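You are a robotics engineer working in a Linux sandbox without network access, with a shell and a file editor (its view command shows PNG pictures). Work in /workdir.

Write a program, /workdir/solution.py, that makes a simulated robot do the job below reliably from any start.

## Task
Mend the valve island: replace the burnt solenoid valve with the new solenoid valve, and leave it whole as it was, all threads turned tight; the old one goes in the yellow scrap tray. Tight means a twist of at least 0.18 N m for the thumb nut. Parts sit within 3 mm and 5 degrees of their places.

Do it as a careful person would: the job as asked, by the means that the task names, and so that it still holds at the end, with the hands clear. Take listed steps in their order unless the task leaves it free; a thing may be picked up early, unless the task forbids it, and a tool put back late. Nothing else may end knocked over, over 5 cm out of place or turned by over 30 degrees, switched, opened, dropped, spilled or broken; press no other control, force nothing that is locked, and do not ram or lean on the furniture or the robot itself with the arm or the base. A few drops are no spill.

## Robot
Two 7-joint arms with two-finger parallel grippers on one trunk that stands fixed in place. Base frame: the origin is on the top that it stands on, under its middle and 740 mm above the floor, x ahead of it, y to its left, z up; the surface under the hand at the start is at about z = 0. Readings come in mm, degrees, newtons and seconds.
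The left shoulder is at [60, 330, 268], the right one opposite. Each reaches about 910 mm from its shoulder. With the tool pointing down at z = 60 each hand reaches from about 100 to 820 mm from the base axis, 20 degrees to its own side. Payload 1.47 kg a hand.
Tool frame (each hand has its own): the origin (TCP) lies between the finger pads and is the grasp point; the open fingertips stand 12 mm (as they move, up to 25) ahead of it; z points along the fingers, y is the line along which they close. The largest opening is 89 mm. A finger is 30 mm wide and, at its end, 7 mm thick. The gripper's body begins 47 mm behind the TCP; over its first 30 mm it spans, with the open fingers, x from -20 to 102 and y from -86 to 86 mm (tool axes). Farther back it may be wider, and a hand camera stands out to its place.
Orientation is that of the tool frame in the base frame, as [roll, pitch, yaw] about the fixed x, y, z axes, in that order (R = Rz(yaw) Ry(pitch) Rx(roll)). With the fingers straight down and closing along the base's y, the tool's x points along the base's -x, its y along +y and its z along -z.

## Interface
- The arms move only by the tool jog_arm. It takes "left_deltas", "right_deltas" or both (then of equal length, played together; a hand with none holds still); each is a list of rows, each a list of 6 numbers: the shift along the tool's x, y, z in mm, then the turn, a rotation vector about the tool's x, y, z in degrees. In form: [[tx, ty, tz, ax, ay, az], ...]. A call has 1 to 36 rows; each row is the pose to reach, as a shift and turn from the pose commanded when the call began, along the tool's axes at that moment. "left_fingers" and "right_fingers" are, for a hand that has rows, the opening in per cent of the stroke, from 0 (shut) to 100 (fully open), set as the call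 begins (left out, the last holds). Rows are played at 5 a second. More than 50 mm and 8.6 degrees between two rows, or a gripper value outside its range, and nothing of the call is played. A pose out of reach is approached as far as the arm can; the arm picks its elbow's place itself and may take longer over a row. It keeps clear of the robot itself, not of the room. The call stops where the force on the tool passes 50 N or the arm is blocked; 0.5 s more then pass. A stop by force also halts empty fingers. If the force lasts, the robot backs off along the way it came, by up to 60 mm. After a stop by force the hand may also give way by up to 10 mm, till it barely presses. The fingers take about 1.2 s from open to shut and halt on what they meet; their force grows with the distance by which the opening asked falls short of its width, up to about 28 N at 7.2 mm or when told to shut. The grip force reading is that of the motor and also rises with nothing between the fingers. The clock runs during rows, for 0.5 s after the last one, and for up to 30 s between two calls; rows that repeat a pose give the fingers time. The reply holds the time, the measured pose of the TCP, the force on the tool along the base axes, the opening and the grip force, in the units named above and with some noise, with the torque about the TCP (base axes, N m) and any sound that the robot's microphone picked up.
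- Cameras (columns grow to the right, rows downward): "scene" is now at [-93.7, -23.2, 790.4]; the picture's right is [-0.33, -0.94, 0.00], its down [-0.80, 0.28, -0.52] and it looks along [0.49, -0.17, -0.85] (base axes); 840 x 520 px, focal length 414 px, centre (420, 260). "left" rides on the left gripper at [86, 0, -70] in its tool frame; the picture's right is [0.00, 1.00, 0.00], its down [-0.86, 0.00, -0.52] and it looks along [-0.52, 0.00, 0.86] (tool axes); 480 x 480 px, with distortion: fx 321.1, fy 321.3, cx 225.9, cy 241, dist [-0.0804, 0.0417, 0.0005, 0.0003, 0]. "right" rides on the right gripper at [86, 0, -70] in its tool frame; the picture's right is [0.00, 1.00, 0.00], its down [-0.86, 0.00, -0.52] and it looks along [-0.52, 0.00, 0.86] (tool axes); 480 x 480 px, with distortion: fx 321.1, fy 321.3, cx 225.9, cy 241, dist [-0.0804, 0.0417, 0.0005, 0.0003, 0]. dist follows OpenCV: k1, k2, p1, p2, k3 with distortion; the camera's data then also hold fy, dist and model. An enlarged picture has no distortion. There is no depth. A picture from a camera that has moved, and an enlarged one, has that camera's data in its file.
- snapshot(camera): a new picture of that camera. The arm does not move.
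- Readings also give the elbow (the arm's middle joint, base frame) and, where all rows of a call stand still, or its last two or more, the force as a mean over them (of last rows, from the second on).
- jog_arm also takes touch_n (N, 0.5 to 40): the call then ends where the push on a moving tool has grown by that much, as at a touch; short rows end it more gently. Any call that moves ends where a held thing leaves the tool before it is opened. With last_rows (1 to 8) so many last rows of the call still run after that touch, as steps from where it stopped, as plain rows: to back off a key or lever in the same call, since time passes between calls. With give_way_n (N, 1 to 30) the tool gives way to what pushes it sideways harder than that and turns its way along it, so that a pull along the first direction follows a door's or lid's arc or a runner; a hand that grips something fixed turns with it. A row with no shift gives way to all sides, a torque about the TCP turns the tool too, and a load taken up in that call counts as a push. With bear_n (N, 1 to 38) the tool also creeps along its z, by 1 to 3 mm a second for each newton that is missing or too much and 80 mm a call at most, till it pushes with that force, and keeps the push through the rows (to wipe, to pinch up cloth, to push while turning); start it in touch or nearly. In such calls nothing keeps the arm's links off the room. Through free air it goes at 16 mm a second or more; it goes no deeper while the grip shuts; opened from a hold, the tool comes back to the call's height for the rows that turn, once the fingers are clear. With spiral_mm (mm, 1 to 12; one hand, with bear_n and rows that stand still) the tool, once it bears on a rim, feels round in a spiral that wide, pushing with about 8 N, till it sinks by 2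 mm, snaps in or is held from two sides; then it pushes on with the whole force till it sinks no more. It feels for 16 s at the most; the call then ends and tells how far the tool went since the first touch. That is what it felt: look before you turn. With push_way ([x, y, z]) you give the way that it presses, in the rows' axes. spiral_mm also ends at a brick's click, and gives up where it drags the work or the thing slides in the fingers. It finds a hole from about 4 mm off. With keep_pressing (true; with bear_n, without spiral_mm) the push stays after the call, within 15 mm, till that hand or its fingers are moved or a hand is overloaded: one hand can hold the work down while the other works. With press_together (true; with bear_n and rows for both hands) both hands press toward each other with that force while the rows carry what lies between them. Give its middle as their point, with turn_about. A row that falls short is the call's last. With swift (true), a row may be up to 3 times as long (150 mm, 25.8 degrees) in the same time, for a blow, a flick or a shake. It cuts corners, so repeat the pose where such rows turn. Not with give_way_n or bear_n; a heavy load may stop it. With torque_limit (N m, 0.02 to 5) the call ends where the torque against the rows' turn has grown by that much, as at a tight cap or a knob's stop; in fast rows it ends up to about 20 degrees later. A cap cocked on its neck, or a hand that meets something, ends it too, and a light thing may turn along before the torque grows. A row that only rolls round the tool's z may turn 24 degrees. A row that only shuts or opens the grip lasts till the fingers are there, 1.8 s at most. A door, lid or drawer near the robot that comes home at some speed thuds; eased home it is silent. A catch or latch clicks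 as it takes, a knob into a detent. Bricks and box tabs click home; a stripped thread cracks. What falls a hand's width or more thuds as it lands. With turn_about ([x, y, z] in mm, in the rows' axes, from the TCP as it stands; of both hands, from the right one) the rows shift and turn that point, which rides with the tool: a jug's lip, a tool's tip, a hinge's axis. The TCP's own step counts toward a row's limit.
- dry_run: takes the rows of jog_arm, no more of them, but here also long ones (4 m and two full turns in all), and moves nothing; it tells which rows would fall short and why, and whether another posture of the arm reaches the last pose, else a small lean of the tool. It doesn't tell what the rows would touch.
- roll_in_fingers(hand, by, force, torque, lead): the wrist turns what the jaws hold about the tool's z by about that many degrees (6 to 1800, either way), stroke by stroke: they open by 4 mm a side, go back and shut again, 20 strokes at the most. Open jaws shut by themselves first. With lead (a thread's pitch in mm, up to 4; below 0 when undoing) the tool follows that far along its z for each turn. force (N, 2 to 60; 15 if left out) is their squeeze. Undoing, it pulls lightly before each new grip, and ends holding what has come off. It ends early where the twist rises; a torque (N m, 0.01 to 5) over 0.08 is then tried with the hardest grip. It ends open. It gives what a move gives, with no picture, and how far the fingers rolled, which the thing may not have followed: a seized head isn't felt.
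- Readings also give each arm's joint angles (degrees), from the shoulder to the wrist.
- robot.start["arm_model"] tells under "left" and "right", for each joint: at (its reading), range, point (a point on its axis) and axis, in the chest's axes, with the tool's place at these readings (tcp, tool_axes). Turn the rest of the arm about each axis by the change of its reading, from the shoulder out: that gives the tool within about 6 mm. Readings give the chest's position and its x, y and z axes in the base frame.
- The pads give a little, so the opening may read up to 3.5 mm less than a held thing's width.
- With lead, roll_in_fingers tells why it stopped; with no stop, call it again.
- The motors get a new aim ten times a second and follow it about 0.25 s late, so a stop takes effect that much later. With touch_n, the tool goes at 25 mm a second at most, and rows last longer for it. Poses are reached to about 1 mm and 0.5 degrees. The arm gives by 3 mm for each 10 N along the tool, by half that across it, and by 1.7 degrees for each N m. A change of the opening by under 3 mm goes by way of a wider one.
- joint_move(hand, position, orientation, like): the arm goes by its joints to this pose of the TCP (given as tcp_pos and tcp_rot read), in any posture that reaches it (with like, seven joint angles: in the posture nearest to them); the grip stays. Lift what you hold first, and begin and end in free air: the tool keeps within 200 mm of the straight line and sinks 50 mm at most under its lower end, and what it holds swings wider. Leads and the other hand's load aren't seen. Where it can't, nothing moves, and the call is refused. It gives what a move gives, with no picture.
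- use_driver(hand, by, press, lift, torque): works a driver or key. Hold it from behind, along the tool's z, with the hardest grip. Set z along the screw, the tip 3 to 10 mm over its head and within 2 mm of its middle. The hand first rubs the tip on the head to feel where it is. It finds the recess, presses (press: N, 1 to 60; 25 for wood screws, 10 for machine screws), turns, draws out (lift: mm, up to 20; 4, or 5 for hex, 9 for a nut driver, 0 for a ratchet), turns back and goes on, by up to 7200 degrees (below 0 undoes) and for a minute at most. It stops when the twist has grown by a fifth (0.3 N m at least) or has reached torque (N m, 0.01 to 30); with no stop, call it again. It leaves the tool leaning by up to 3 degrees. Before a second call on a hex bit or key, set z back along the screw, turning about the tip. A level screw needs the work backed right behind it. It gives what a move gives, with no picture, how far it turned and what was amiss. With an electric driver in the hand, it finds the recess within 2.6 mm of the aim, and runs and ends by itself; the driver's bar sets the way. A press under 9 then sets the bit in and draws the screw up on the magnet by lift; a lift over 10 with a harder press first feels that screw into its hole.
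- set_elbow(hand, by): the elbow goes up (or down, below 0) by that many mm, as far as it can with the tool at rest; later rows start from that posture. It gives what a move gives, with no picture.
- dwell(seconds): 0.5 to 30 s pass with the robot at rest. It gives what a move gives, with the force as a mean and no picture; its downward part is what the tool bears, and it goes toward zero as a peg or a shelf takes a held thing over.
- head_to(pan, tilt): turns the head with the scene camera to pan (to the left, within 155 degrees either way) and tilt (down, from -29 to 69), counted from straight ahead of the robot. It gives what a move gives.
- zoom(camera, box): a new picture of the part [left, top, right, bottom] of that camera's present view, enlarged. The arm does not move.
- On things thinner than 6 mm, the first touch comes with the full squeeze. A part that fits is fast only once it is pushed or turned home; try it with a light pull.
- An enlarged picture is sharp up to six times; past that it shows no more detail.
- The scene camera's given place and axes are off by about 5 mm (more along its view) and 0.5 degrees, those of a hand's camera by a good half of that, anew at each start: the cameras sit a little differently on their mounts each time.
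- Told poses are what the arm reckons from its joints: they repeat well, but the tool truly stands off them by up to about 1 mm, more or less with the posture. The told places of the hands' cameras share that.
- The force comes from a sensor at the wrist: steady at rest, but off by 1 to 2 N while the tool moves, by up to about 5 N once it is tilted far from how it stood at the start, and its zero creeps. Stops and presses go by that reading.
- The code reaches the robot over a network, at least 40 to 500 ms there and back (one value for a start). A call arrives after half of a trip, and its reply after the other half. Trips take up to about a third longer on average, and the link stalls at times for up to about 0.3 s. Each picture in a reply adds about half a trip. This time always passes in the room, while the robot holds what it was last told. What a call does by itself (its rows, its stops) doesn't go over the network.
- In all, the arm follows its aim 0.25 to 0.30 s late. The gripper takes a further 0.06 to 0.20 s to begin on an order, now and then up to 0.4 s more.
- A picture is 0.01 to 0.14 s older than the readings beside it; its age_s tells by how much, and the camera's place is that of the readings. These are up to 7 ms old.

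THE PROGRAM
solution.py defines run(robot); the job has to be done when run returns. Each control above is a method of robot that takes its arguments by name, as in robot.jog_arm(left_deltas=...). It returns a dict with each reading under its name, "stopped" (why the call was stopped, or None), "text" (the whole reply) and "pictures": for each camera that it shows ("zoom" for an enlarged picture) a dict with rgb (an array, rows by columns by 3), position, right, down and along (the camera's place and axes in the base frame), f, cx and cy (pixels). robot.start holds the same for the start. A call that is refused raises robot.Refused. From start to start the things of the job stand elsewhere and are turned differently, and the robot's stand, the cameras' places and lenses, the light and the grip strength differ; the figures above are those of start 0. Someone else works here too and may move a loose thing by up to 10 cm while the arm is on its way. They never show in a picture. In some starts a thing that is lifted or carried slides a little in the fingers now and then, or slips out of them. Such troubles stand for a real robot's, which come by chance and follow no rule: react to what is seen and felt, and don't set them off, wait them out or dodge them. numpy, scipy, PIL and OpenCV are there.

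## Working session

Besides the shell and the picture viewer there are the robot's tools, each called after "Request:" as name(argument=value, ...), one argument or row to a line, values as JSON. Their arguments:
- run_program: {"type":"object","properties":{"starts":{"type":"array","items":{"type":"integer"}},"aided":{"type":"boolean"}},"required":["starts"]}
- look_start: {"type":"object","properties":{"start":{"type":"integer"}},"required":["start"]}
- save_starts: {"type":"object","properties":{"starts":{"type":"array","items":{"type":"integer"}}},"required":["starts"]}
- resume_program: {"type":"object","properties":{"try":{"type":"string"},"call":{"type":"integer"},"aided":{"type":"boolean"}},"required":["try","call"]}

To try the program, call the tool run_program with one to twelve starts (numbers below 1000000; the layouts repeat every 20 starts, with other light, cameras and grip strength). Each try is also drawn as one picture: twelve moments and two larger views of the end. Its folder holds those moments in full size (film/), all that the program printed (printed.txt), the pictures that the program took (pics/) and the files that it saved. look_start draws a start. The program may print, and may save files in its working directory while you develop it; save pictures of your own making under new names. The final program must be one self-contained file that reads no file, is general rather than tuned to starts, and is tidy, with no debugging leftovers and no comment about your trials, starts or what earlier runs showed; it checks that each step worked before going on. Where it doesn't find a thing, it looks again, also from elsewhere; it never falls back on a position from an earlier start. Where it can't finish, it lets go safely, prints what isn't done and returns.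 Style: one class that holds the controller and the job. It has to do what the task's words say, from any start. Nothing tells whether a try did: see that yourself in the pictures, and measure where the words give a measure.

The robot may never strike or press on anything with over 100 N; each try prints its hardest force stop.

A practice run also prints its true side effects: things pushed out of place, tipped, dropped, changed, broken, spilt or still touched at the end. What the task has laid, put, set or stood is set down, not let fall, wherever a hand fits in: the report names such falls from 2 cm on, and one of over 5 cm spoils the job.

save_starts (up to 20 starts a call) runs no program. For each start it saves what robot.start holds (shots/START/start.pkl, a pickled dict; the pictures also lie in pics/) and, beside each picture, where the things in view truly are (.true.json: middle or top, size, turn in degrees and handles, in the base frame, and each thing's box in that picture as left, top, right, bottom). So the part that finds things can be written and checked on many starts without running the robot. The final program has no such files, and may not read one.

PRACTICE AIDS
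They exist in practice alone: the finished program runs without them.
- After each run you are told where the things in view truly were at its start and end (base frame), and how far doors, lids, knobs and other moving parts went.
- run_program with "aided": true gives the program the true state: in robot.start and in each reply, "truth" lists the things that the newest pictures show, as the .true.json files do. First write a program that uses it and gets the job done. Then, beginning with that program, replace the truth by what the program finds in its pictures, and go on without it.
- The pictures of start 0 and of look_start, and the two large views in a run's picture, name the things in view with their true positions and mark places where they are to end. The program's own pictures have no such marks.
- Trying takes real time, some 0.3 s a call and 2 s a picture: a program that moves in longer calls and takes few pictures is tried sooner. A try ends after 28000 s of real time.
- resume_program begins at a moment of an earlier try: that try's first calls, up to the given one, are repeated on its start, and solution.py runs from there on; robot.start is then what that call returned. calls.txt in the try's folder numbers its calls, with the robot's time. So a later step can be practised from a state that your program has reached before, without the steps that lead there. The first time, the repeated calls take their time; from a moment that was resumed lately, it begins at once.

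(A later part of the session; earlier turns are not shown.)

```bash
cd /workdir && cat src/c_vision.py
```

```text
    # ------------------------------------------------------------------ seeing

    @staticmethod
    def lens(picture):
        return {"f": picture["f"], "centre": np.array([picture["cx"], picture["cy"]]),
                "size": np.array(picture["rgb"].shape[1::-1])}

    def carrier(self, camera):
        return self.tool(camera) if camera in HANDS else np.eye(4)

    def note_camera(self, camera, picture):
        pose = frame(*picture["position"])
        axes = np.transpose([picture["right"], picture["down"], picture["along"]])
        pose[:3, :3] = Rotation.from_matrix(axes).as_matrix()
        self.lenses[camera], self.mount[camera] = self.lens(picture), inv(self.carrier(camera)) @ pose

    def make_view(self, picture, camera):
        """A picture with its camera's pose, its colour channels and the fingers in it."""
        rgb = cv2.GaussianBlur(picture["rgb"].astype(np.float32), (0, 0), 1.0)
        tint = rgb / (rgb.mean(2, keepdims=True) + 1)
        greyish = np.ptp(tint, axis=2) < 0.45
        if greyish.mean() > 0.1:
            rgb /= np.maximum(np.median(tint[greyish], axis=0), 0.5)
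        r, g, b = rgb.transpose(2, 0, 1)
        top = rgb.max(2) + 20
        light = np.log(rgb.mean(2) + 15)
        light = (light - np.median(light)) / 0.5
        channels = np.dstack([(np.minimum(r, g) - b) / top / 0.3, (r - np.maximum(g, b)) / top / 0.4,
                              (b - np.maximum(r, (r + g) / 2)) / top / 0.3, light])
        channels[..., :3] = np.maximum(channels[..., :3], 0)
        view = {**self.lens(picture), "camera": self.carrier(camera) @ self.mount[camera],
                "channels": channels.astype(np.float32), "hiding": []}
        if camera in HANDS:
            half = self.reading[camera + "_opening"] / 2
            tip = self.tip_reach(2 * half)
            fingers = [((-16, half, tip - 44), (16, half + 8, tip + 1)), ((-11, half, -60), (11, half + 15, tip - 9)),
                       ((-12, half, -60), (12, half + 50, tip - 38))]
            view["hiding"] = [(self.tool(camera) @ side, np.array(box, float))
                              for side in (np.eye(4), frame(rz=180)) for box in fingers]
        return view

    @staticmethod
    def project(view, points):
        """The pixels of points that are given in the camera's frame."""
        return view["centre"] + view["f"] * points[..., :2] / np.maximum(points[..., 2:], 1.0)

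    @staticmethod
    def cast(view, pixels, height):
        """Where the rays through these pixels come down to a height."""
        flat = (np.asarray(pixels, float) - view["centre"]) / view["f"]
        rays = np.concatenate([flat, np.ones_like(flat[..., :1])], -1) @ view["camera"][:3, :3].T
        eye = view["camera"][:3, 3]
        return eye + rays * (height - eye[2]) / np.minimum(rays[..., 2:], -1e-3)

    @staticmethod
    def sample(view, pixels):
        """The channels at these pixels."""
        flat = pixels.reshape(-1, 2).astype(np.float32)
        count = len(flat)
        flat = np.resize(flat, (count // 512 + 1, 512, 2))
        values = cv2.remap(view["channels"], flat, None, cv2.INTER_LINEAR, borderMode=cv2.BORDER_REPLICATE)
        return values.reshape(-1, 4)[:count].reshape(*pixels.shape[:-1], 4)

    @staticmethod
    def in_picture(view, pixels, margin=3):
        return np.all((pixels > margin) & (pixels < view["size"] - 1 - margin), axis=-1)

    @staticmethod
    def behind(points, eye, box):
        """Which of the points a box hides from the eye, all in the box's frame."""
        way = eye - points
        way[np.abs(way) < 1e-9] = 1e-9
        ends = (box[:, None] - points) / way
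        return np.maximum(ends.min(0).max(1), 0) < np.minimum(ends.max(0).min(1), 1)

    def outline(self, view, shape, pose):
        """Visible points on the outlines of a shape's marks, with their outward normals and hues."""
        to_camera = inv(view["camera"]) @ pose
        found = []
        for index, (hue, points, _) in enumerate(shape):
            seen = apply(to_camera, points)
            if seen[:, 2].min() < 15:
                continue
            pixels = self.project(view, seen)
            hull = cv2.convexHull(pixels.astype(np.float32), returnPoints=False)[:, 0]
            sides = pixels[np.roll(hull, -1)] - pixels[hull]
            lengths = np.maximum(norm(sides, axis=1), 1e-6)
            count = int(np.clip(lengths.sum() / 8, 12, 64))
            dues = np.minimum(lengths, lengths.sum() / 8)
            along = (np.arange(count) + 0.5) * dues.sum() / count
            side = np.searchsorted(np.cumsum(dues), along)
            share = ((along - np.cumsum(dues)[side]) / dues[side] + 1)[:, None]
            places = points[hull[side]] * (1 - share) + points[np.roll(hull, -1)[side]] * share
            normals = sides[side][:, ::-1] * [1, -1] / lengths[side, None]
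            found.append(np.c_[places, normals, np.full(count, hue), np.full(count, index)])
        found = np.vstack(found + [np.zeros((0, 7))])
        places = found[:, :3]
        keep = self.in_picture(view, self.project(view, apply(to_camera, places)))
        for index, (_, points, solid) in enumerate(shape):
            if solid:
                box = np.array([points.min(0) + 0.6, points.max(0) - 0.6])
                keep &= (found[:, 6] == index) | ~self.behind(places, inv(to_camera)[:3, 3], box)
        for place, box in view["hiding"]:
            keep &= ~self.behind(apply(inv(place) @ pose, places), apply(inv(place), view["camera"][:3, 3]), box)
        return places[keep], found[keep, 3:5], found[keep, 5].astype(int)

    def edges(self, view, shape, pose, reach):
        """For each outline point the best edge within reach (mm) of it, and how clear that edge is."""
        places, normals, hues = self.outline(view, shape, pose)
        seen = apply(inv(view["camera"]) @ pose, places)
        pixels = self.project(view, seen)
        scale = view["f"] / seen[:, 2]
        steps = np.linspace(-1, 1, 41)
        offsets = steps * np.maximum(reach * scale, 2.0)[:, None]
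        gap = np.maximum(2.0, 0.15 * reach * scale)[:, None]
        inner, outer = (self.sample(view, pixels[:, None] + normals[:, None] * (offsets + sign * gap)[..., None])
                        for sign in (-1, 1))
        drop = inner - outer
        drop = np.dstack([drop, -drop[..., LIGHT], norm(drop * [0.7, 0.7, 0.7, 1.5], axis=2)])
        drop = drop[np.arange(len(hues)), :, hues]
        strength = np.tanh(np.maximum(drop, 0) / 0.8) * np.exp(-0.7 * steps ** 2)
        peak = strength.argmax(1)
        near = np.abs(offsets - np.take_along_axis(offsets, peak[:, None], 1)) <= 1.5 * gap
        weights = near * np.maximum(drop - 0.6 * np.take_along_axis(drop, peak[:, None], 1), 0) + 1e-9
        offset = (weights * offsets).sum(1) / weights.sum(1)
        return {"places": places, "normals": normals, "hues": hues, "scale": scale, "miss": offset / scale,
                "pixels": pixels + normals * offset[:, None],
                "clear": np.clip(np.take_along_axis(drop, peak[:, None], 1)[:, 0] / 0.3, 0, 1)}

    def fit(self, views, shape, model, spread, reaches=(4, 2.5, 1.5, 0.8)):
        """Fit model(x, view) -> (pose of the shape, pose of the camera) to the edges in the views.

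        spread is how far each of x is expected to lie from zero. Returns x and the share
        of the outline that the pictures bear out.
        """
        spread = np.array(spread, float)
        x = np.zeros(len(spread))

        def measure(reach):
            poses = [model(x, view) for view in views]
            return [self.edges({**view, "camera": camera}, shape, pose, reach)
                    for view, (pose, camera) in zip(views, poses)]

        def misfit(x, found, soft):
            rows = []
            for view, edge in zip(views, found):
                pose, camera = model(x, view)
                gap = self.project(view, apply(inv(camera) @ pose, edge["places"])) - edge["pixels"]
                gap = (gap * edge["normals"]).sum(1) / edge["scale"] / soft
                rows.append(edge["clear"] * np.sign(gap) * np.sqrt(np.log1p(gap ** 2)))
            return np.concatenate(rows + [x / spread])

        for reach in reaches:
            x = least_squares(misfit, x, args=(measure(reach), reach / 4), x_scale=spread, max_nfev=12).x
        found = measure(1.5 * reaches[-1])
        borne = np.concatenate([edge["clear"] * (np.abs(edge["miss"]) < 0.8 * reaches[-1]) for edge in found])
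        return x, borne.sum() / (len(borne) + 10)

    def fit_flat(self, view, shape, guess, reaches=(4, 2.5, 1.5, 0.8)):
        """Refine the pose of a shape that may only have been pushed and turned on its support."""
        def model(x, view):
            return frame(*guess[:3, 3]) @ frame(x[0], x[1], rz=x[2]) @ frame(*-guess[:3, 3]) @ guess, view["camera"]
        x, score = self.fit([view], shape, model, (10, 10, 10), reaches)
        return model(x, view)[0], score

    def fit_free(self, view, shape, guess, axes, spread, reaches=(4, 2.5, 1.5, 0.8)):
        """Refine a pose by shifts along and turns about the given axes."""
        def model(x, view):
            return axes @ frame(*x) @ inv(axes) @ guess, view["camera"]
        x, score = self.fit([view], shape, model, spread, reaches)
        return model(x, view)[0], score

    @staticmethod
    def patches(view, hue):
        """The patches of a hue, as (middle, number of pixels)."""
        _, _, stats, middles = cv2.connectedComponentsWithStats((view["channels"][..., hue] > 0.55).astype(np.uint8))
        return [(middle, count) for middle, count in zip(middles[1:], stats[1:, 4]) if count >= 6]

    def guesses(self, view, shape, rest, around, radius, count):
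        """The likeliest poses of a resting shape: one of its coloured marks is laid on a patch of that hue."""
        shape = moved(shape, rest)
        probes = []
        for hue, points, _ in shape:
            middle = points.mean(0)
            spokes = (points - middle)[::max(1, len(points) // 12)]
            outside = spokes * [1, 1, 0] * (1 + 7 / np.maximum(norm(spokes[:, :2], axis=1, keepdims=True), 1))
            weight = np.sqrt(np.ptp(points, axis=0).max()) * (1.0 if hue <= BLUE else 0.3)
            if hue != ANY and middle[2] > 8:
                probes.append((hue, middle + np.array([0.4 * spokes, 0.8 * spokes, outside]), weight))
        turns = np.arange(0, 360, 2.0)
        spins = Rotation.from_euler("z", turns[:, None], degrees=True).as_matrix()
        patches = {hue: self.patches(view, hue) for hue in (YELLOW, RED, BLUE)}
        ranked = []
        for hue, points, _ in shape:
            middle, sizes = points.mean(0), np.sort(np.ptp(points, axis=0))
            for pixel, pixel_count in patches.get(hue, []) if sizes[1] > 10 else []:
                place = self.cast(view, pixel, middle[2])
                area = pixel_count * (apply(inv(view["camera"]), place)[2] / view["f"]) ** 2
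                if not 0.15 < area / (sizes[1] * sizes[2]) < 3 or norm((place - around)[:2]) > radius + norm(middle[:2]):
                    continue
                origins = place - spins @ middle
                score = np.zeros(len(turns))
                for kind, spots, weight in probes:
                    spots = origins[:, None, None] + np.einsum("tij,knj->tkni", spins, spots)
                    pixels = self.project(view, apply(inv(view["camera"]), spots))
                    value = self.sample(view, pixels)[..., min(kind, LIGHT)] * (-1 if kind == DARK else 1)
                    value = np.where(self.in_picture(view, pixels), np.clip(value, 0, 1), 0.2)
                    score += weight * value.mean(2) @ [0.5, 0.5, -0.7]
                score[norm((origins - around)[:, :2], axis=1) > radius] = -1
                for _ in range(4):
                    best = score.argmax()
                    if score[best] > 0:
                        ranked.append((score[best], frame(*origins[best], rz=turns[best]) @ rest))
                    score[np.abs(wrap(turns - turns[best])) < 25] = -1
        kept = []
        for _, pose in sorted(ranked, key=lambda entry: -entry[0]):
            if len(kept) < count and all(norm(unframe(inv(other) @ pose)) > 6 for other in kept):
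                kept.append(pose)
        return kept

    @staticmethod
    def tip_reach(opening):
        """How far the fingertips stand ahead of the TCP."""
        return np.interp(opening, (0, 20, 40, 62, 89), (24.6, 25.2, 24.0, 20.4, 12.4))
```

```bash
cd /workdir && cat src/d_find.py src/z_dev.py; cat tmp/ed.py tmp/sum.sh tmp/l.sh tmp/vt.py tmp/st.py
```

```text
    def look(self, name=None, pose=None, margin=12.0, camera=None):
        """A new view from the hand in use or from the head: enlarged round a thing, if one is named."""
        camera = camera or self.hand
        lens = self.lenses[camera]
        box = np.r_[0, 0, lens["size"]]
        if name:
            seen = apply(inv(self.carrier(camera) @ self.mount[camera]) @ pose, corners(SHAPES[name]))
            pixels = np.clip(self.project(lens, seen), 0, lens["size"])
            half = np.ptp(pixels, axis=0).max() / 2 + margin * lens["f"] / max(seen[:, 2].mean(), 50)
            half = np.clip(half, 45, lens["size"].min() / 2)
            middle = np.clip((pixels.min(0) + pixels.max(0)) / 2, half, lens["size"] - half)
            box = np.r_[middle - half, middle + half]
        reply = self.call("zoom", camera=camera, box=[int(edge) for edge in box])
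        view = self.make_view(reply["pictures"]["zoom"], camera)
        if self.held and name != self.held:
            view["hiding"] += [(self.tool() @ self.grip, np.array([points.min(0) - 1, points.max(0) + 1]))
                               for _, points, solid in SHAPES[self.held] if solid]
        return view

    # ------------------------------------------------------------------ finding

    def recognise(self, name, camera, around, radius):
        """Look for a thing on the table, and closer at each likely place. Returns its pose, or None."""
        shape, tried = SHAPES[name], []
        reaches = (25, 20, 12, 6, 4) if name == "tray" else (10, 6, 3, 2, 1.8 if camera == "scene" else 1.2)
        for guess in self.guesses(self.look(camera=camera), shape, np.eye(4), around, radius, 30):
            place = guess[:3, 3]
            if len(tried) == 4 or any(norm(place - other) < 30 for other in tried) or self.taken(name, guess):
                continue
            tried.append(place)
            view = self.look(name, guess, 40, camera)
            fits = [self.fit_flat(view, shape, pose, reaches)
                    for pose in [guess] + self.guesses(view, shape, np.eye(4), place, 40, 4)]
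            pose, score = max(fits, key=lambda fit: fit[1])
            if score > (0.35 if name == "island" else 0.55) and not self.taken(name, pose):
                return pose
        return None

    def taken(self, name, pose):
        """Whether another thing is known to be there."""
        middle = apply(pose, corners(SHAPES[name]).mean(0))
        return any(self.gaps(middle, other) < 3 for other in self.lies if other != name)

    def viewpoints(self, place):
        """Bring cameras to bear on a place and then on all of the table, naming each when it is ready."""
        if place is not None:
            for heading, lean in itertools.product((0, 60, -60, 120, -120), (10, -20, 35)):
                spot = frame(*place[:2], rz=bearing(place - self.base()) + heading)
                pose = spot @ frame(ry=-lean) @ frame(z=230) @ DOWN
                if self.room(pose) > 15:
                    self.travel(pose)
                    yield self.hand
                    break
        yield "scene"
        for turn in (0, -50, 50, -100, 100):
            if self.overlook(turn):
                yield self.hand
        self.park(self.hand)
        yield "scene"

    def overlook(self, turn):
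        """Hold the hand's camera high over the table, so far round from the island. Tells whether that is possible."""
        pose = frame(*self.base(), rz=self.azimuth(self.island) + turn) @ frame(330, 0, 310, ry=-20) @ DOWN
        clear = self.room(pose) > 20
        if clear:
            self.travel(pose)
        return clear

    def search(self, name):
        """Find a thing that is not where it was thought to be, or whose place is not known yet."""
        place = self.lies[name][:3, 3] if name in self.lies else None
        for camera in self.viewpoints(place):
            pose = self.recognise(name, camera, self.island[:3, 3], 800)
            if pose is not None:
                self.lies[name] = pose
                return
        raise RuntimeError(f"the {name} is nowhere to be seen")

    def find_island(self):
        """Find the island from the head, turning the head if it does not show."""
        for pan in (None, 0, -40, 40):
            if pan is not None:
                self.call("head_to", pan=pan, tilt=55)
                self.note_camera("scene", self.call("snapshot", camera="scene")["pictures"]["scene"])
            pose = self.recognise("island", "scene", np.zeros(3), 1000)
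            if pose is not None:
                self.set_island(pose)
                return
        raise RuntimeError("the valve island is nowhere to be seen")

    def set_island(self, pose):
        self.island = self.lies["manifold"] = pose
        self.homes = {name: pose @ home for name, home in HOMES.items()}
        self.lies.update(self.homes)

    def find_leaflet(self, view):
        """Find the leaflet that leans behind the island, by its light face against the table."""
        across, up = np.linspace(-200, 200, 14), np.linspace(15, 150, 5)
        rim = np.vstack([np.c_[across, 0 * across, 0 * across, 0 * across, 0 * across, -np.ones(14)]]
                        + [np.c_[0 * up + 210 * side, 0 * up, up, 0 * up + side, 0 * up, 0 * up] for side in (-1, 1)])
        pairs = np.array([rim[:, :3] - 8 * rim[:, 3:], rim[:, :3] + 8 * rim[:, 3:]])
        leans = [frame(rz=turn) @ frame(rx=-27) for turn in range(-30, 31, 3)]
        places = np.array(list(itertools.product(range(-300, 301, 10), range(90, 301, 10), [0])))
        points = np.array([apply(lean, pairs) for lean in leans])[:, None] + places[:, None, None]
        pixels = self.project(view, apply(inv(view["camera"]) @ self.island, points))
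        light = self.sample(view, pixels)[..., LIGHT]
        contrast = np.clip(light[:, :, 0] - light[:, :, 1], -0.3, 0.8).mean(2)
        turn, place = np.unravel_index(contrast.argmax(), contrast.shape)
        if contrast.max() > 0.3:
            guess = self.island @ frame(*places[place]) @ leans[turn]
            self.lies["leaflet"] = self.fit_flat(view, SHAPES["leaflet"], guess, (12, 8))[0]

    def note_table(self, view):
        """Mark the cells that look like the table round the island as bare."""
        seen = apply(inv(view["camera"]), self.cells)
        pixels = self.project(view, seen)
        shown = self.in_picture(view, pixels) & (seen[..., 2] > 50)
        colour = self.sample(view, pixels)
        known = shown & (self.bare if self.bare.any() else np.abs(self.gaps(self.cells, "manifold") - 70) < 40)
        if known.sum() > 30:
            self.bare |= shown & np.all(np.abs(colour - np.median(colour[known], axis=0)) < [0.3, 0.3, 0.3, 0.6], axis=-1)

    def calibrate(self):
        """Look at the island from several sides, and work out its pose and the hand camera's true place."""
        stations = [(180, -10, 29, 200, "bridge"), (180, 0, 29, 135, "bridge"), (180, -112, 0, 150, NUTS[0]),
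                    (90, 0, 20, 190, "bridge"), (-90, 0, 38, 190, "bridge"),
                    (0, 112, 0, 150, NUTS[1]), (0, 0, 29, 135, "bridge"), (0, 10, 29, 200, "bridge")]
        views = []
        for heading, x, y, z, name in stations:
            pose = self.island @ frame(x, y, z, rz=heading) @ DOWN
            if self.room(pose) < 8:
                continue
            self.travel(pose)
            views.append(self.look(name, self.homes[name], 25 if not views else 8))
            if len(views) == 1:
                guesses = [self.island] + self.guesses(views[0], SHAPES["island"], np.eye(4), self.island[:3, 3], 70, 3)
                fits = [self.fit_flat(views[0], SHAPES["island"], guess, (10, 6, 3, 1.5)) for guess in guesses]
                self.set_island(max(fits, key=lambda fit: fit[1])[0])

        def model(x, view):
            return self.island @ frame(x[6], x[7], rz=x[8]), view["camera"] @ frame(*x[:6])

        x, score = self.fit(views, SHAPES["island"], model, (3, 3, 3, 0.3, 0.3, 0.3, 10, 10, 3), (8, 6, 4, 2.5, 1.5, 0.8, 0.8))
        if len(views) < 4 or score < LIKELY:
            raise RuntimeError("the valve island cannot be measured")
        self.mount[self.hand] = self.mount[self.hand] @ frame(*x[:6])
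        self.set_island(model(x, views[0])[0])

    def survey(self):
        """Learn where everything is."""
        for hand in HANDS:
            self.park(hand)
        self.find_island()
        self.hand = self.worker = min(HANDS, key=lambda hand: norm(self.base(hand) - self.island[:3, 3]))
        grid = np.mgrid[-600:601:10, -380:301:10, 0:1][..., 0].transpose(1, 2, 0)
        self.cells, self.bare = apply(self.island, grid), np.zeros(grid.shape[:2], bool)
        view = self.look(camera="scene")
        self.find_leaflet(view)
        self.note_table(view)
        for name in ("new valve", "tray"):
            pose = self.recognise(name, "scene", self.island[:3, 3], 800)
            if pose is not None:
                self.lies[name] = pose
        glimpsed = self.island
        self.calibrate()
        shift = frame(*(self.island - glimpsed)[:3, 3])
        self.mount["scene"] = shift @ self.mount["scene"]
        self.cells = apply(shift, self.cells)
        self.lies.update({name: shift @ self.lies[name] for name in ("leaflet", "new valve", "tray") if name in self.lies})
        for turn in (-45, 45):
            if self.overlook(turn):
                self.note_table(self.look())
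        for name in ("new valve", "tray"):
            if name not in self.lies:
                self.search(name)

    def find_burnt_valve(self):
        """Find the one valve in the row that is not blue, and its seat."""
        for heading, x in ((0, 0), (180, 0), (0, 30), (180, -30)):
            self.travel(self.island @ frame(x, 5, 150, rz=heading) @ DOWN)
            view = self.look("valve row", self.island)
            row = self.fit_free(view, SHAPES["valve row"], self.island, self.island, (1, 1, 0.01, 0.01, 0.01, 0.05))[0]
            tops = np.array([[(x + dx, y, 58) for dx in (-5, 0, 5) for y in (-12, -4, 4, 12)] for x in SLOTS])
            blue = np.median(self.sample(view, self.project(view, apply(inv(view["camera"]) @ row, tops)))[..., BLUE], axis=1)
            if np.sum(blue < 0.4 * np.median(blue)) == 1:
                home = row @ frame(SLOTS[blue.argmin()], 12, 25)
                self.lies["burnt valve"] = self.homes["burnt valve"] = self.homes["new valve"] = home
                return
        raise RuntimeError("no valve looks burnt")


# ================= development wrapper (not part of the final program)
import pickle, sys, time, traceback
np.set_printoptions(precision=2, suppress=True, linewidth=200)
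TRUE = {"bridge": "contact bridge", "bar": "clamp bar", "new valve": "new solenoid valve", "burnt valve": "burnt solenoid valve",
        NUTS[0]: "thumb nut", NUTS[1]: "thumb nut", "tray": "scrap tray", "island": "clamp bar"}


class Dev(ValveIslandMender):
    n = 0
    def __init__(s, robot):
        s.log = open("log.txt", "w", buffering=1); s.last_pic = None; s.last_name = None; s.k = 0
        super().__init__(robot)
    def loc(s, pose):
        u = inv(s.island) @ pose
        return f"{u[:3, 3].round(1)} h{bearing(u[:3, 0]):.1f} t{np.degrees(np.arccos(min(1, abs(u[2, 2])))):.1f}"
    def call(s, control, **a):
        who = "/".join(dict.fromkeys(f.name for f in traceback.extract_stack()[:-1] if f.name not in ("<module>", "run", "mend", "<lambda>", "play", "carry", "run_path", "_run_module_code", "_run_code", "_run_module_as_main", "go", "<genexpr>")))
        s.n += 1
        try:
            r = super().call(control, **a)
        except Exception as e:
            s.log.write(f"#{s.n} {who} {control} REFUSED {e}\n"); raise
        if control in ("zoom", "snapshot"):
            p = dict(next(iter(r["pictures"].values()))); c = a["camera"]
            p.update(tool=s.tool(c) if c in HANDS else None, opening=s.reading.get(c + "_opening"), mount=s.mount[c], truth=r.get("truth"),
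                     lies=dict(s.lies), held=s.held, grip=s.grip, island=s.island)
            s.last_pic = p; s.k = 0
            ok, p2 = cv2.imencode(".png", p["rgb"]); pickle.dump({**p, "rgb": p2}, open(f"v{s.n:03d}.pkl", "wb"))
            s.log.write(f"#{s.n} {who} {c} {a.get('box')}\n")
        else:
            extra = " | ".join(l for l in r["text"].split("\n") if l and not l.startswith(("left_", "right_", "clock", "chest", "head", "truth")) and "allow a turn" not in l)
            extra = __import__("re").sub(r"stopped in row (\d+) \([a-z]+ hand\): the (force|torque)[^|]*", r"STOP\1 \2 ", extra)
            tr = [t for t in r.get("truth") or [] if t["name"] == TRUE.get(s.held)]
            if tr and s.held:
                c = corners(SHAPES[s.held]); mid = apply(s.tool() @ s.grip, (c.min(0) + c.max(0)) / 2)
                t = min(tr, key=lambda t: norm(t["centre"] - mid)); extra = f"held{(s.tool()[:3, :3].T @ (t['centre'] - mid)).round(0)} tilt{t['tilt']} " + extra
            if "twist" in who and "torque_limit" in a:
                extra += " yaw " + str([t["yaw"] for t in r.get("truth") or [] if t["name"] == "thumb nut" and norm(t["centre"][:2] - s.tool()[:2, 3]) < 20]) + f" grip {s.read('grip_force')}"
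            o = {k.split("_")[-1] if "fingers" in k else k: (round(v, 2) if isinstance(v, float) else v) for k, v in a.items() if "deltas" not in k and k not in ("position", "orientation", "like", "hand", "push_way")}
            s.log.write(f"#{s.n} t{r['clock']:.0f} {who} {s.hand[0]} {o or ''} {s.loc(s.tool())} F{(s.island[:3, :3].T @ s.read('ft_force')).round(1)} Tz{s.read('ft_torque')[2]} op{s.read('opening')} {extra[:170]}\n")
        return r
    def note(s, view, shape, guess, pose, score, kind):
        name = next((k for k, v in SHAPES.items() if v is shape), "?")
        t = [np.array(t["centre"]) for t in (s.last_pic or {}).get("truth") or [] if t["name"] == TRUE.get(name)]
        c = corners(shape); mid = apply(pose, (c.min(0) + c.max(0)) / 2) if name != "island" else apply(pose, [0, 0, 69])
        err = f" err{(s.island[:3, :3].T @ min((mid - x for x in t), key=norm)).round(1)}" if t else ""
        s.log.write(f"     {kind} {name} {score:.2f} d{unframe(inv(guess) @ pose).round(1)} at {s.loc(pose)}{err}\n")
        s.k += 1
        if s.k == 1 or score > s.best:
            s.best = score
            im = s.last_pic["rgb"][:, :, ::-1].copy()
            e = s.edges(view, shape, pose, 1.2); px = s.project(view, apply(inv(view["camera"]) @ pose, e["places"]))
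            for q, c, m in zip(px, e["clear"], e["miss"]):
                cv2.circle(im, (int(q[0] * 16), int(q[1] * 16)), 20, (0, 255, 0) if c > .5 and abs(m) < .64 else (255, 0, 255), -1, cv2.LINE_AA, 4)
            cv2.putText(im, f"{s.n} {name} {score:.2f}", (5, 20), 0, .6, (0, 0, 255), 2); cv2.imwrite(f"f{s.n:03d}.jpg", im)
    def fit_flat(s, view, shape, guess, *a):
        pose, score = super().fit_flat(view, shape, guess, *a); s.note(view, shape, guess, pose, score, "flat"); return pose, score
    def fit_free(s, view, shape, guess, *a):
        pose, score = super().fit_free(view, shape, guess, *a); s.note(view, shape, guess, pose, score, "free"); return pose, score
    def calibrate(s):
        super().calibrate(); s.log.write(f"     mount {unframe(s.mount[s.hand])} island {unframe(s.island)}\n")
    def choose_grasp(s, name):
        r = super().choose_grasp(name); s.log.write(f"     grasp {name} {r}\n"); return r
    def regard(s):
        g = s.grip; e = s.seems; super().regard()
        s.log.write(f"     regard {s.held} {'SLID ' + str(unframe(s.grip @ inv(g))) if s.grip is not g else 'still'}\n")
    def hold(s, *a):
        super().hold(*a); s.log.write(f"     hold {s.held} grip{unframe(s.grip)[:3]} slide {s.slide(s.grip, s.seems):.2f}\n")
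    SKIP = 0
    def steps(s):
        def wrapped(i, step):
            def go():
                state = {k: v for k, v in s.__dict__.items() if k not in ("robot", "log", "last_pic", "reading")}
                state["start"] = {k: v for k, v in s.robot.start.items() if k not in ("pictures", "truth")}
                pickle.dump(state, open(f"state{i}.pkl", "wb")); s.log.write(f"STEP {i} after call {s.n}\n")
                step()
            return go
        return [(w, wrapped(i, f)) for i, (w, f) in enumerate(super().steps())][s.SKIP:]
    def resume(s, blob, skip):
        import base64, zlib
        state = pickle.loads(zlib.decompress(base64.b64decode(blob)))
        class Proxy:
            def __getattr__(p, k, r=s.robot): return getattr(r, k)
        s.robot = Proxy(); s.robot.start = state.pop("start"); s.__dict__.update(state); s.SKIP = skip


RESUME = None


def run(robot):
    if RESUME:
        robot.start.setdefault("pictures", {})
    d = Dev(robot)
    if RESUME:
        d.resume(*RESUME)
    d.mend()
def sub(f,a,b):
    f='/workdir/src/'+f; s=open(f).read(); assert s.count(a)==1,(f,a,s.count(a)); open(f,'w').write(s.replace(a,b))
def redef(f,name,new):
    import re
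    f='/workdir/src/'+f; s=open(f).read()
    m=re.search(r'^(    @staticmethod\n)?    def '+name+r'\(.*?(?=^    def |^    @|^    # ---|^def |\Z)',s,re.S|re.M); assert m,name
    open(f,'w').write(s[:m.start()]+(new.strip('\n')+'\n\n' if new else '')+s[m.end():])
#!/bin/bash
# short digest of runs
for R in "$@"; do echo "== $R $(grep -v '^Done' $R/printed.txt | tr '\n' ';' | cut -c1-400)"
grep -E "SLID|spiral|REFUSED|thud|crack|slipped|out of reach|left the tool|/search|limit': 0.(25|42)" $R/log.txt | sed -E "s/\{'torque_limit': ([0-9.]+), 'fingers': 0\}.*(Tz[^ ]*) (op[^ ]*)/\1 \2/; s/ t[0-9]+ / /" | cut -c1-${W:-170} | awk '/search/{n++; if(n>3) next} {print}'
grep -oE "held\[[^]]*\] tilt[0-9]+" $R/log.txt | tr -d '[].' | sed 's/held//; s/tilt//' | awk '{for(i=1;i<=4;i++){a=$i<0?-$i:$i; if(a>m[i])m[i]=a}} END{print "   max held err",m[1],m[2],m[3],"tilt",m[4]}'
done
#!/bin/bash
# l.sh RUN from to
awk -v a=$2 -v b=$3 '/^#/{n=substr($1,2)+0} n>=a && n<=b' runs/$1/log.txt | grep -v wind_back | sed -E 's/ t[0-9]+ / /; s/\[ +/[/g; s/  +/ /g' | cut -c1-${W:-190}
import sys,pickle,time,glob,json,os
exec(''.join(open('/workdir/src/'+f).read() for f in sorted(os.listdir('/workdir/src')) if f[0] in 'abcdefg'))
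np.set_printoptions(precision=2,suppress=True,linewidth=200)
class FakeRobot:
    Refused=KeyError
    def __init__(s,n): s.start=pickle.load(open(f'/workdir/shots/{n}/start.pkl','rb'))
v=ValveIslandMender(FakeRobot(0))
def load(path,mount=None):
    p=pickle.load(open(path,'rb'))
    if p['rgb'].ndim<3: p['rgb']=cv2.imdecode(p['rgb'],1)
    if p.get('tool') is None:
        v.note_camera('scene',p)
        if p.get('mount') is not None and p['mount'][2,3]>300: v.mount['scene']=p['mount']
        w=v.make_view(p,'scene'); w['rgb']=p['rgb']; return w,p
    T=p['tool']; v.tool=lambda h=None:T; v.hand='right'; v.reading['right_opening']=p['opening']
    v.mount['right']=p['mount'] if mount is None else mount
    w=v.make_view(p,'right'); w['rgb']=p['rgb']; w['tool']=T; return w,p
def draw(w,shape,pose,txt='',im=None,tol=.64):
    im=w['rgb'][:,:,::-1].copy() if im is None else im
    if pose is not None:
        e=v.edges(w,shape,pose,tol/.64*1.2); px=v.project(w,apply(inv(w['camera'])@pose,e['places']))
        for q,c,m in zip(px,e['clear'],e['miss']): cv2.circle(im,(int(q[0]*16),int(q[1]*16)),20,(0,255,0) if c>.5 and abs(m)<tol else (255,0,255),-1,cv2.LINE_AA,4)
    cv2.putText(im,txt,(5,20),0,.6,(0,0,255),2); return im
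def sheet(ims,cols,sc=1,out='/workdir/tmp/a.png'):
    h=max(i.shape[0] for i in ims); w=max(i.shape[1] for i in ims)
    ims=[cv2.copyMakeBorder(i,0,h-i.shape[0],0,w-i.shape[1],0) for i in ims]
    while len(ims)%cols: ims.append(ims[0]*0)
    m=np.vstack([np.hstack(ims[i:i+cols]) for i in range(0,len(ims),cols)])
    cv2.imwrite(out,cv2.resize(m,None,fx=sc,fy=sc,interpolation=cv2.INTER_AREA))
def truth(n):
    th={}
    for c in ('scene','left','right'):
        for t in json.load(open(f'/workdir/shots/{n}/pics/000_{c}.true.json'))['things']: th[t['name']]=t
    return th
exec(open('/workdir/tmp/vt.py').read())
import re
def state(run,step):
    n=int(run.split('start')[1]); s=ValveIslandMender(FakeRobot(0)); st=pickle.load(open(f'/workdir/runs/{run}/state{step}.pkl','rb'))
    s.robot.start=st.pop('start'); s.__dict__.update(st); s.reading=dict(s.robot.start)
    used=s.hand
    for h in HANDS:
        s.hand=h; a=s.posture(s.aim[h],np.array(s.reading[h+'_joint angles'])) if h!=s.worker else s.posture(s.aim[h]); s.reading[h+'_joint angles']=a
    s.hand=used
    return s
```

```bash
cd /workdir && grep -nE "slipped|left the tool|STEP" runs/020_start7/log.txt | cut -c1-200; W=200 tmp/l.sh 020_start7 100 135 | head -60
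```

```text
1:STEP 0 after call 0
63:STEP 1 after call 30
88:STEP 2 after call 45
132:STEP 3 after call 79
171:#109 t238 put_aside/set_down/move r  [190.1   1.6  53.4] h0.2 t0.2 F[ 0.1 -0.5 -0.1] Tz-0.02 op0.0 held[ 0. -1. 22.] tilt0 stopped in row 1 (right hand): the held thing left the tool; the commande
202:STEP 4 after call 126
#101 unscrew r {'fingers': 0} [112.4 0.3 103.3] h-134.3 t0.2 F[0.5 -0.8 0. ] Tz-0.02 op24.5 
#102 unscrew/weigh r [112.2 0.2 106.2] h-134.5 t0.2 F[0.1 -0.3 -0.7] Tz-0.02 op24.5 
#103 unscrew/feel r {'touch_n': 8} [112. 0.2 121.8] h-134.5 t0.2 F[0. -0.5 -0.6] Tz-0.02 op24.5 
#104 unscrew/hold/sight/look right [152, 229, 298, 375]
 free nut at A 0.80 d[-0.4 0. -0.3 0. 0.7 0. ] at [112.3 0.4 88.5] h-134.5 t0.5 err[0.1 0.1 -0. ]
 free nut at A 0.81 d[-1.2 0. -0.9 0. 1.8 0. ] at [112.8 0.9 87.9] h-134.5 t1.7 err[0.5 0.6 -0.6]
 hold nut at E grip[-0. 0. 33.] slide 0.08
#105 unscrew/move r [112.5 0.1 133.9] h-134.5 t0.2 F[0.4 -0.5 -0.9] Tz-0.03 op24.5 held[0. 0. -1.] tilt0 
#106 put_aside/set_down/travel/swing r [189.9 2. 95.1] h0.1 t0.2 F[0.3 -0.4 -0.3] Tz-0.02 op24.5 held[0. -0. -0.] tilt0 
#107 put_aside/set_down/travel/move r [190.1 1.4 53.1] h0.2 t0.2 F[0.1 -0.6 -0.1] Tz0.0 op23.8 held[0. -1. 20.] tilt0 
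#108 put_aside/set_down/regard/sight/look right [152, 229, 298, 375]
 free nut at A 0.15 d[-0.4 -0. 1.7 -0. -0. -0. ] at [189.7 1.5 21.8] h0.2 t0.2 err[-0.4 -0.8 21.3]
 free nut at A 0.21 d[-0.2 -0. 2.4 0. -11.6 0. ] at [189.9 1.5 22.5] h0.1 t11.5 err[-1.7 -0.8 21.8]
 regard nut at E SLID [-0.4 0. -2.07 -0. 0.75 0. ]
#109 put_aside/set_down/move r [190.1 1.6 53.4] h0.2 t0.2 F[0.1 -0.5 -0.1] Tz-0.02 op0.0 held[0. -1. 22.] tilt0 stopped in row 1 (right hand): the held thing left the tool; the commanded pose is now t
#110 move r {'fingers': 99.56} [190.2 1.3 83.4] h0.1 t0.3 F[0.3 -0.5 -0.2] Tz-0.02 op45.4 
#111 search/viewpoints/travel/swing r [180. -37.2 227.1] h75.4 t10.2 F[0. -0.5 0.1] Tz-0.01 op88.9 
#112 search/recognise/look right [0, 0, 480, 480]
#113 search/recognise/look right [167, 93, 284, 211]
 flat nut at A 0.85 d[0.2 0.2 0. 0. 0. 3. ] at [191.1 2.5 0. ] h169.1 t0.0 err[1. 0.2 -0.5]
 flat nut at A 0.85 d[0.2 -0. 0. 0. 0. -2.9] at [191.1 2.5 0. ] h171.2 t0.0 err[1. 0.2 -0.5]
 flat nut at A 0.85 d[-0.1 -0.1 0. 0. 0. -2.8] at [191.1 2.5 -0. ] h-68.8 t0.0 err[1. 0.2 -0.5]
 flat nut at A 0.85 d[-0.1 0.1 0. 0. 0. -2.9] at [191.1 2.5 0. ] h51.2 t0.0 err[1. 0.2 -0.5]
 flat nut at A 0.85 d[0.1 0. 0. 0. 0. -2.7] at [191.1 2.5 0. ] h141.3 t0.0 err[1. 0.2 -0.5]
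 grasp nut at E ('right', 180, 0, 25, True)
#114 pick/travel/swing r [191.3 2.7 87.3] h-10.9 t0.1 F[0.4 -0.7 -0.2] Tz-0.02 op88.9 
#115 pick/look right [153, 160, 297, 304]
 flat nut at A 0.89 d[1.1 0.4 0. 0. 0. 2.9] at [189.9 2.3 0. ] h171.9 t0.0 err[-0.2 0. -0.5]
#116 pick/close_on/move r {'fingers': 44.0} [190. 2.3 88.5] h-7.8 t0.1 F[0.4 -0.4 0. ] Tz-0.01 op39.6 
#117 pick/close_on/feel r {'touch_n': 6} [190. 2.4 33. ] h-7.8 t0.1 F[0.1 -0.7 0.3] Tz-0.01 op39.6 
#118 pick/close_on/fingers r {'fingers': 0} [190. 2.4 33. ] h-7.8 t0.1 F[0.1 -0.3 0.2] Tz-0.02 op24.8 
#119 pick/close_on/hold/sight/look right [152, 229, 298, 375]
 free nut at A 0.81 d[0.3 -0. -0.1 -0. -1.5 -0. ] at [189.7 2.4 -0.1] h172.2 t1.5 err[-0.2 0.1 -0.6]
 free nut at A 0.81 d[0.9 -0. -0.6 -0. -2.9 -0. ] at [189. 2.5 -0.6] h172.2 t3.0 err[-0.7 0.1 -1.1]
 hold nut at E grip[-0.06 -0. 33. ] slide 0.13
#120 pick/move r [190. 2.2 57.9] h-7.8 t0.1 F[0.2 -0.6 -0.4] Tz-0.01 op24.8 held[0. -0. 0.] tilt0 
#121 put_aside/set_down/travel/swing r [189.6 2.2 53. ] h-0.0 t0.1 F[0.3 -0.6 -0.6] Tz-0.02 op24.8 held[1. -0. -1.] tilt0 
#122 put_aside/set_down/regard/sight/look right [152, 229, 298, 375]
 free nut at A 0.82 d[0.7 -0. -0.7 -0. -1.1 -0. ] at [188.9 2.1 19.3] h180.0 t1.1 err[-1.1 -0.1 -1.2]
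 free nut at A 0.82 d[1.5 -0. -1.3 -0. -2.4 -0. ] at [188.1 2.1 18.7] h180.0 t2.4 err[-1.7 -0.1 -1.8]
 regard nut at E still
#123 put_aside/set_down/move r [190.3 1.5 45. ] h-0.1 t0.1 F[0.3 -0.7 -0.5] Tz-0.01 op24.8 held[-0. 0. -0.] tilt0 
#124 put_aside/set_down/feel r {'touch_n': 3} [190.3 2. 33.1] h-0.0 t0.1 F[0.3 -0.7 0.5] Tz0.0 op24.8 held[1. 1. -0.] tilt0 STOP9 force 
#125 put_aside/set_down/release/fingers r {'fingers': 41.78} [190.3 2. 33. ] h-0.0 t0.1 F[0.4 -0.6 0.2] Tz0.0 op36.7 
#126 put_aside/set_down/release/move r [189.7 1.5 88.3] h-0.0 t0.1 F[0.4 -0.5 -0.1] Tz-0.01 op36.7 
STEP 4 after call 126
#127 pull_out/grip_seated/travel/move r [189.9 2.5 95.1] h-0.0 t0.1 F[0.2 -0.6 -0.1] Tz-0.01 op36.7 
#128 pull_out/grip_seated/travel/swing r [-0.2 0.2 127.5] h-179.8 t0.2 F[0.4 -0.4 0. ] Tz-0.01 op36.7 
#129 pull_out/grip_seated/close_on/move r {'fingers': 21.78} [-0.1 0.2 127.4] h-179.9 t0.2 F[0.3 -0.5 -0.1] Tz-0.02 op18.7 
#130 pull_out/grip_seated/close_on/feel r {'touch_n': 6} [0. 0. 92.6] h-179.9 t0.2 F[0.1 -0.6 0.2] Tz-0.03 op18.7 
#131 pull_out/grip_seated/close_on/fingers r {'fingers': 0} [0. -0.2 92.7] h-179.9 t0.2 F[0.1 -1.3 1.2] Tz-0.02 op11.9 
#132 pull_out/grip_seated/close_on/hold/sight/look right [0, 0, 480, 480]
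 free bar 0.64 d[-0.4 -0. 0.3 -0. 0.1 -0. ] at [-0.4 -0.2 58.3] h0.1 t0.1 err[-0.5 -0.2 0.3]
 free bar 0.64 d[-0.8 -0. 0.6 -0. 0.2 -0. ] at [-0.8 -0.2 58.6] h0.1 t0.2 err[-0.9 -0.2 0.6]
 hold bar grip[0.14 0. 34.7 ] slide 0.20
#133 pull_out/feel r {'touch_n': 35} [-0.1 0.1 124.6] h-179.9 t0.2 F[0.3 -0.2 -0.2] Tz-0.02 op0.7 held[-0. -0. 32.] tilt0 
#134 move r {'fingers': 99.56} [0.1 0.3 155. ] h-179.9 t0.0 F[0.2 0.2 -0.1] Tz-0.01 op46.8 
#135 search/viewpoints/travel/swing r [13.3 -37.7 226.7] h109.6 t10.2 F[0. -0.5 -0.3] Tz-0.02 op88.6 
```

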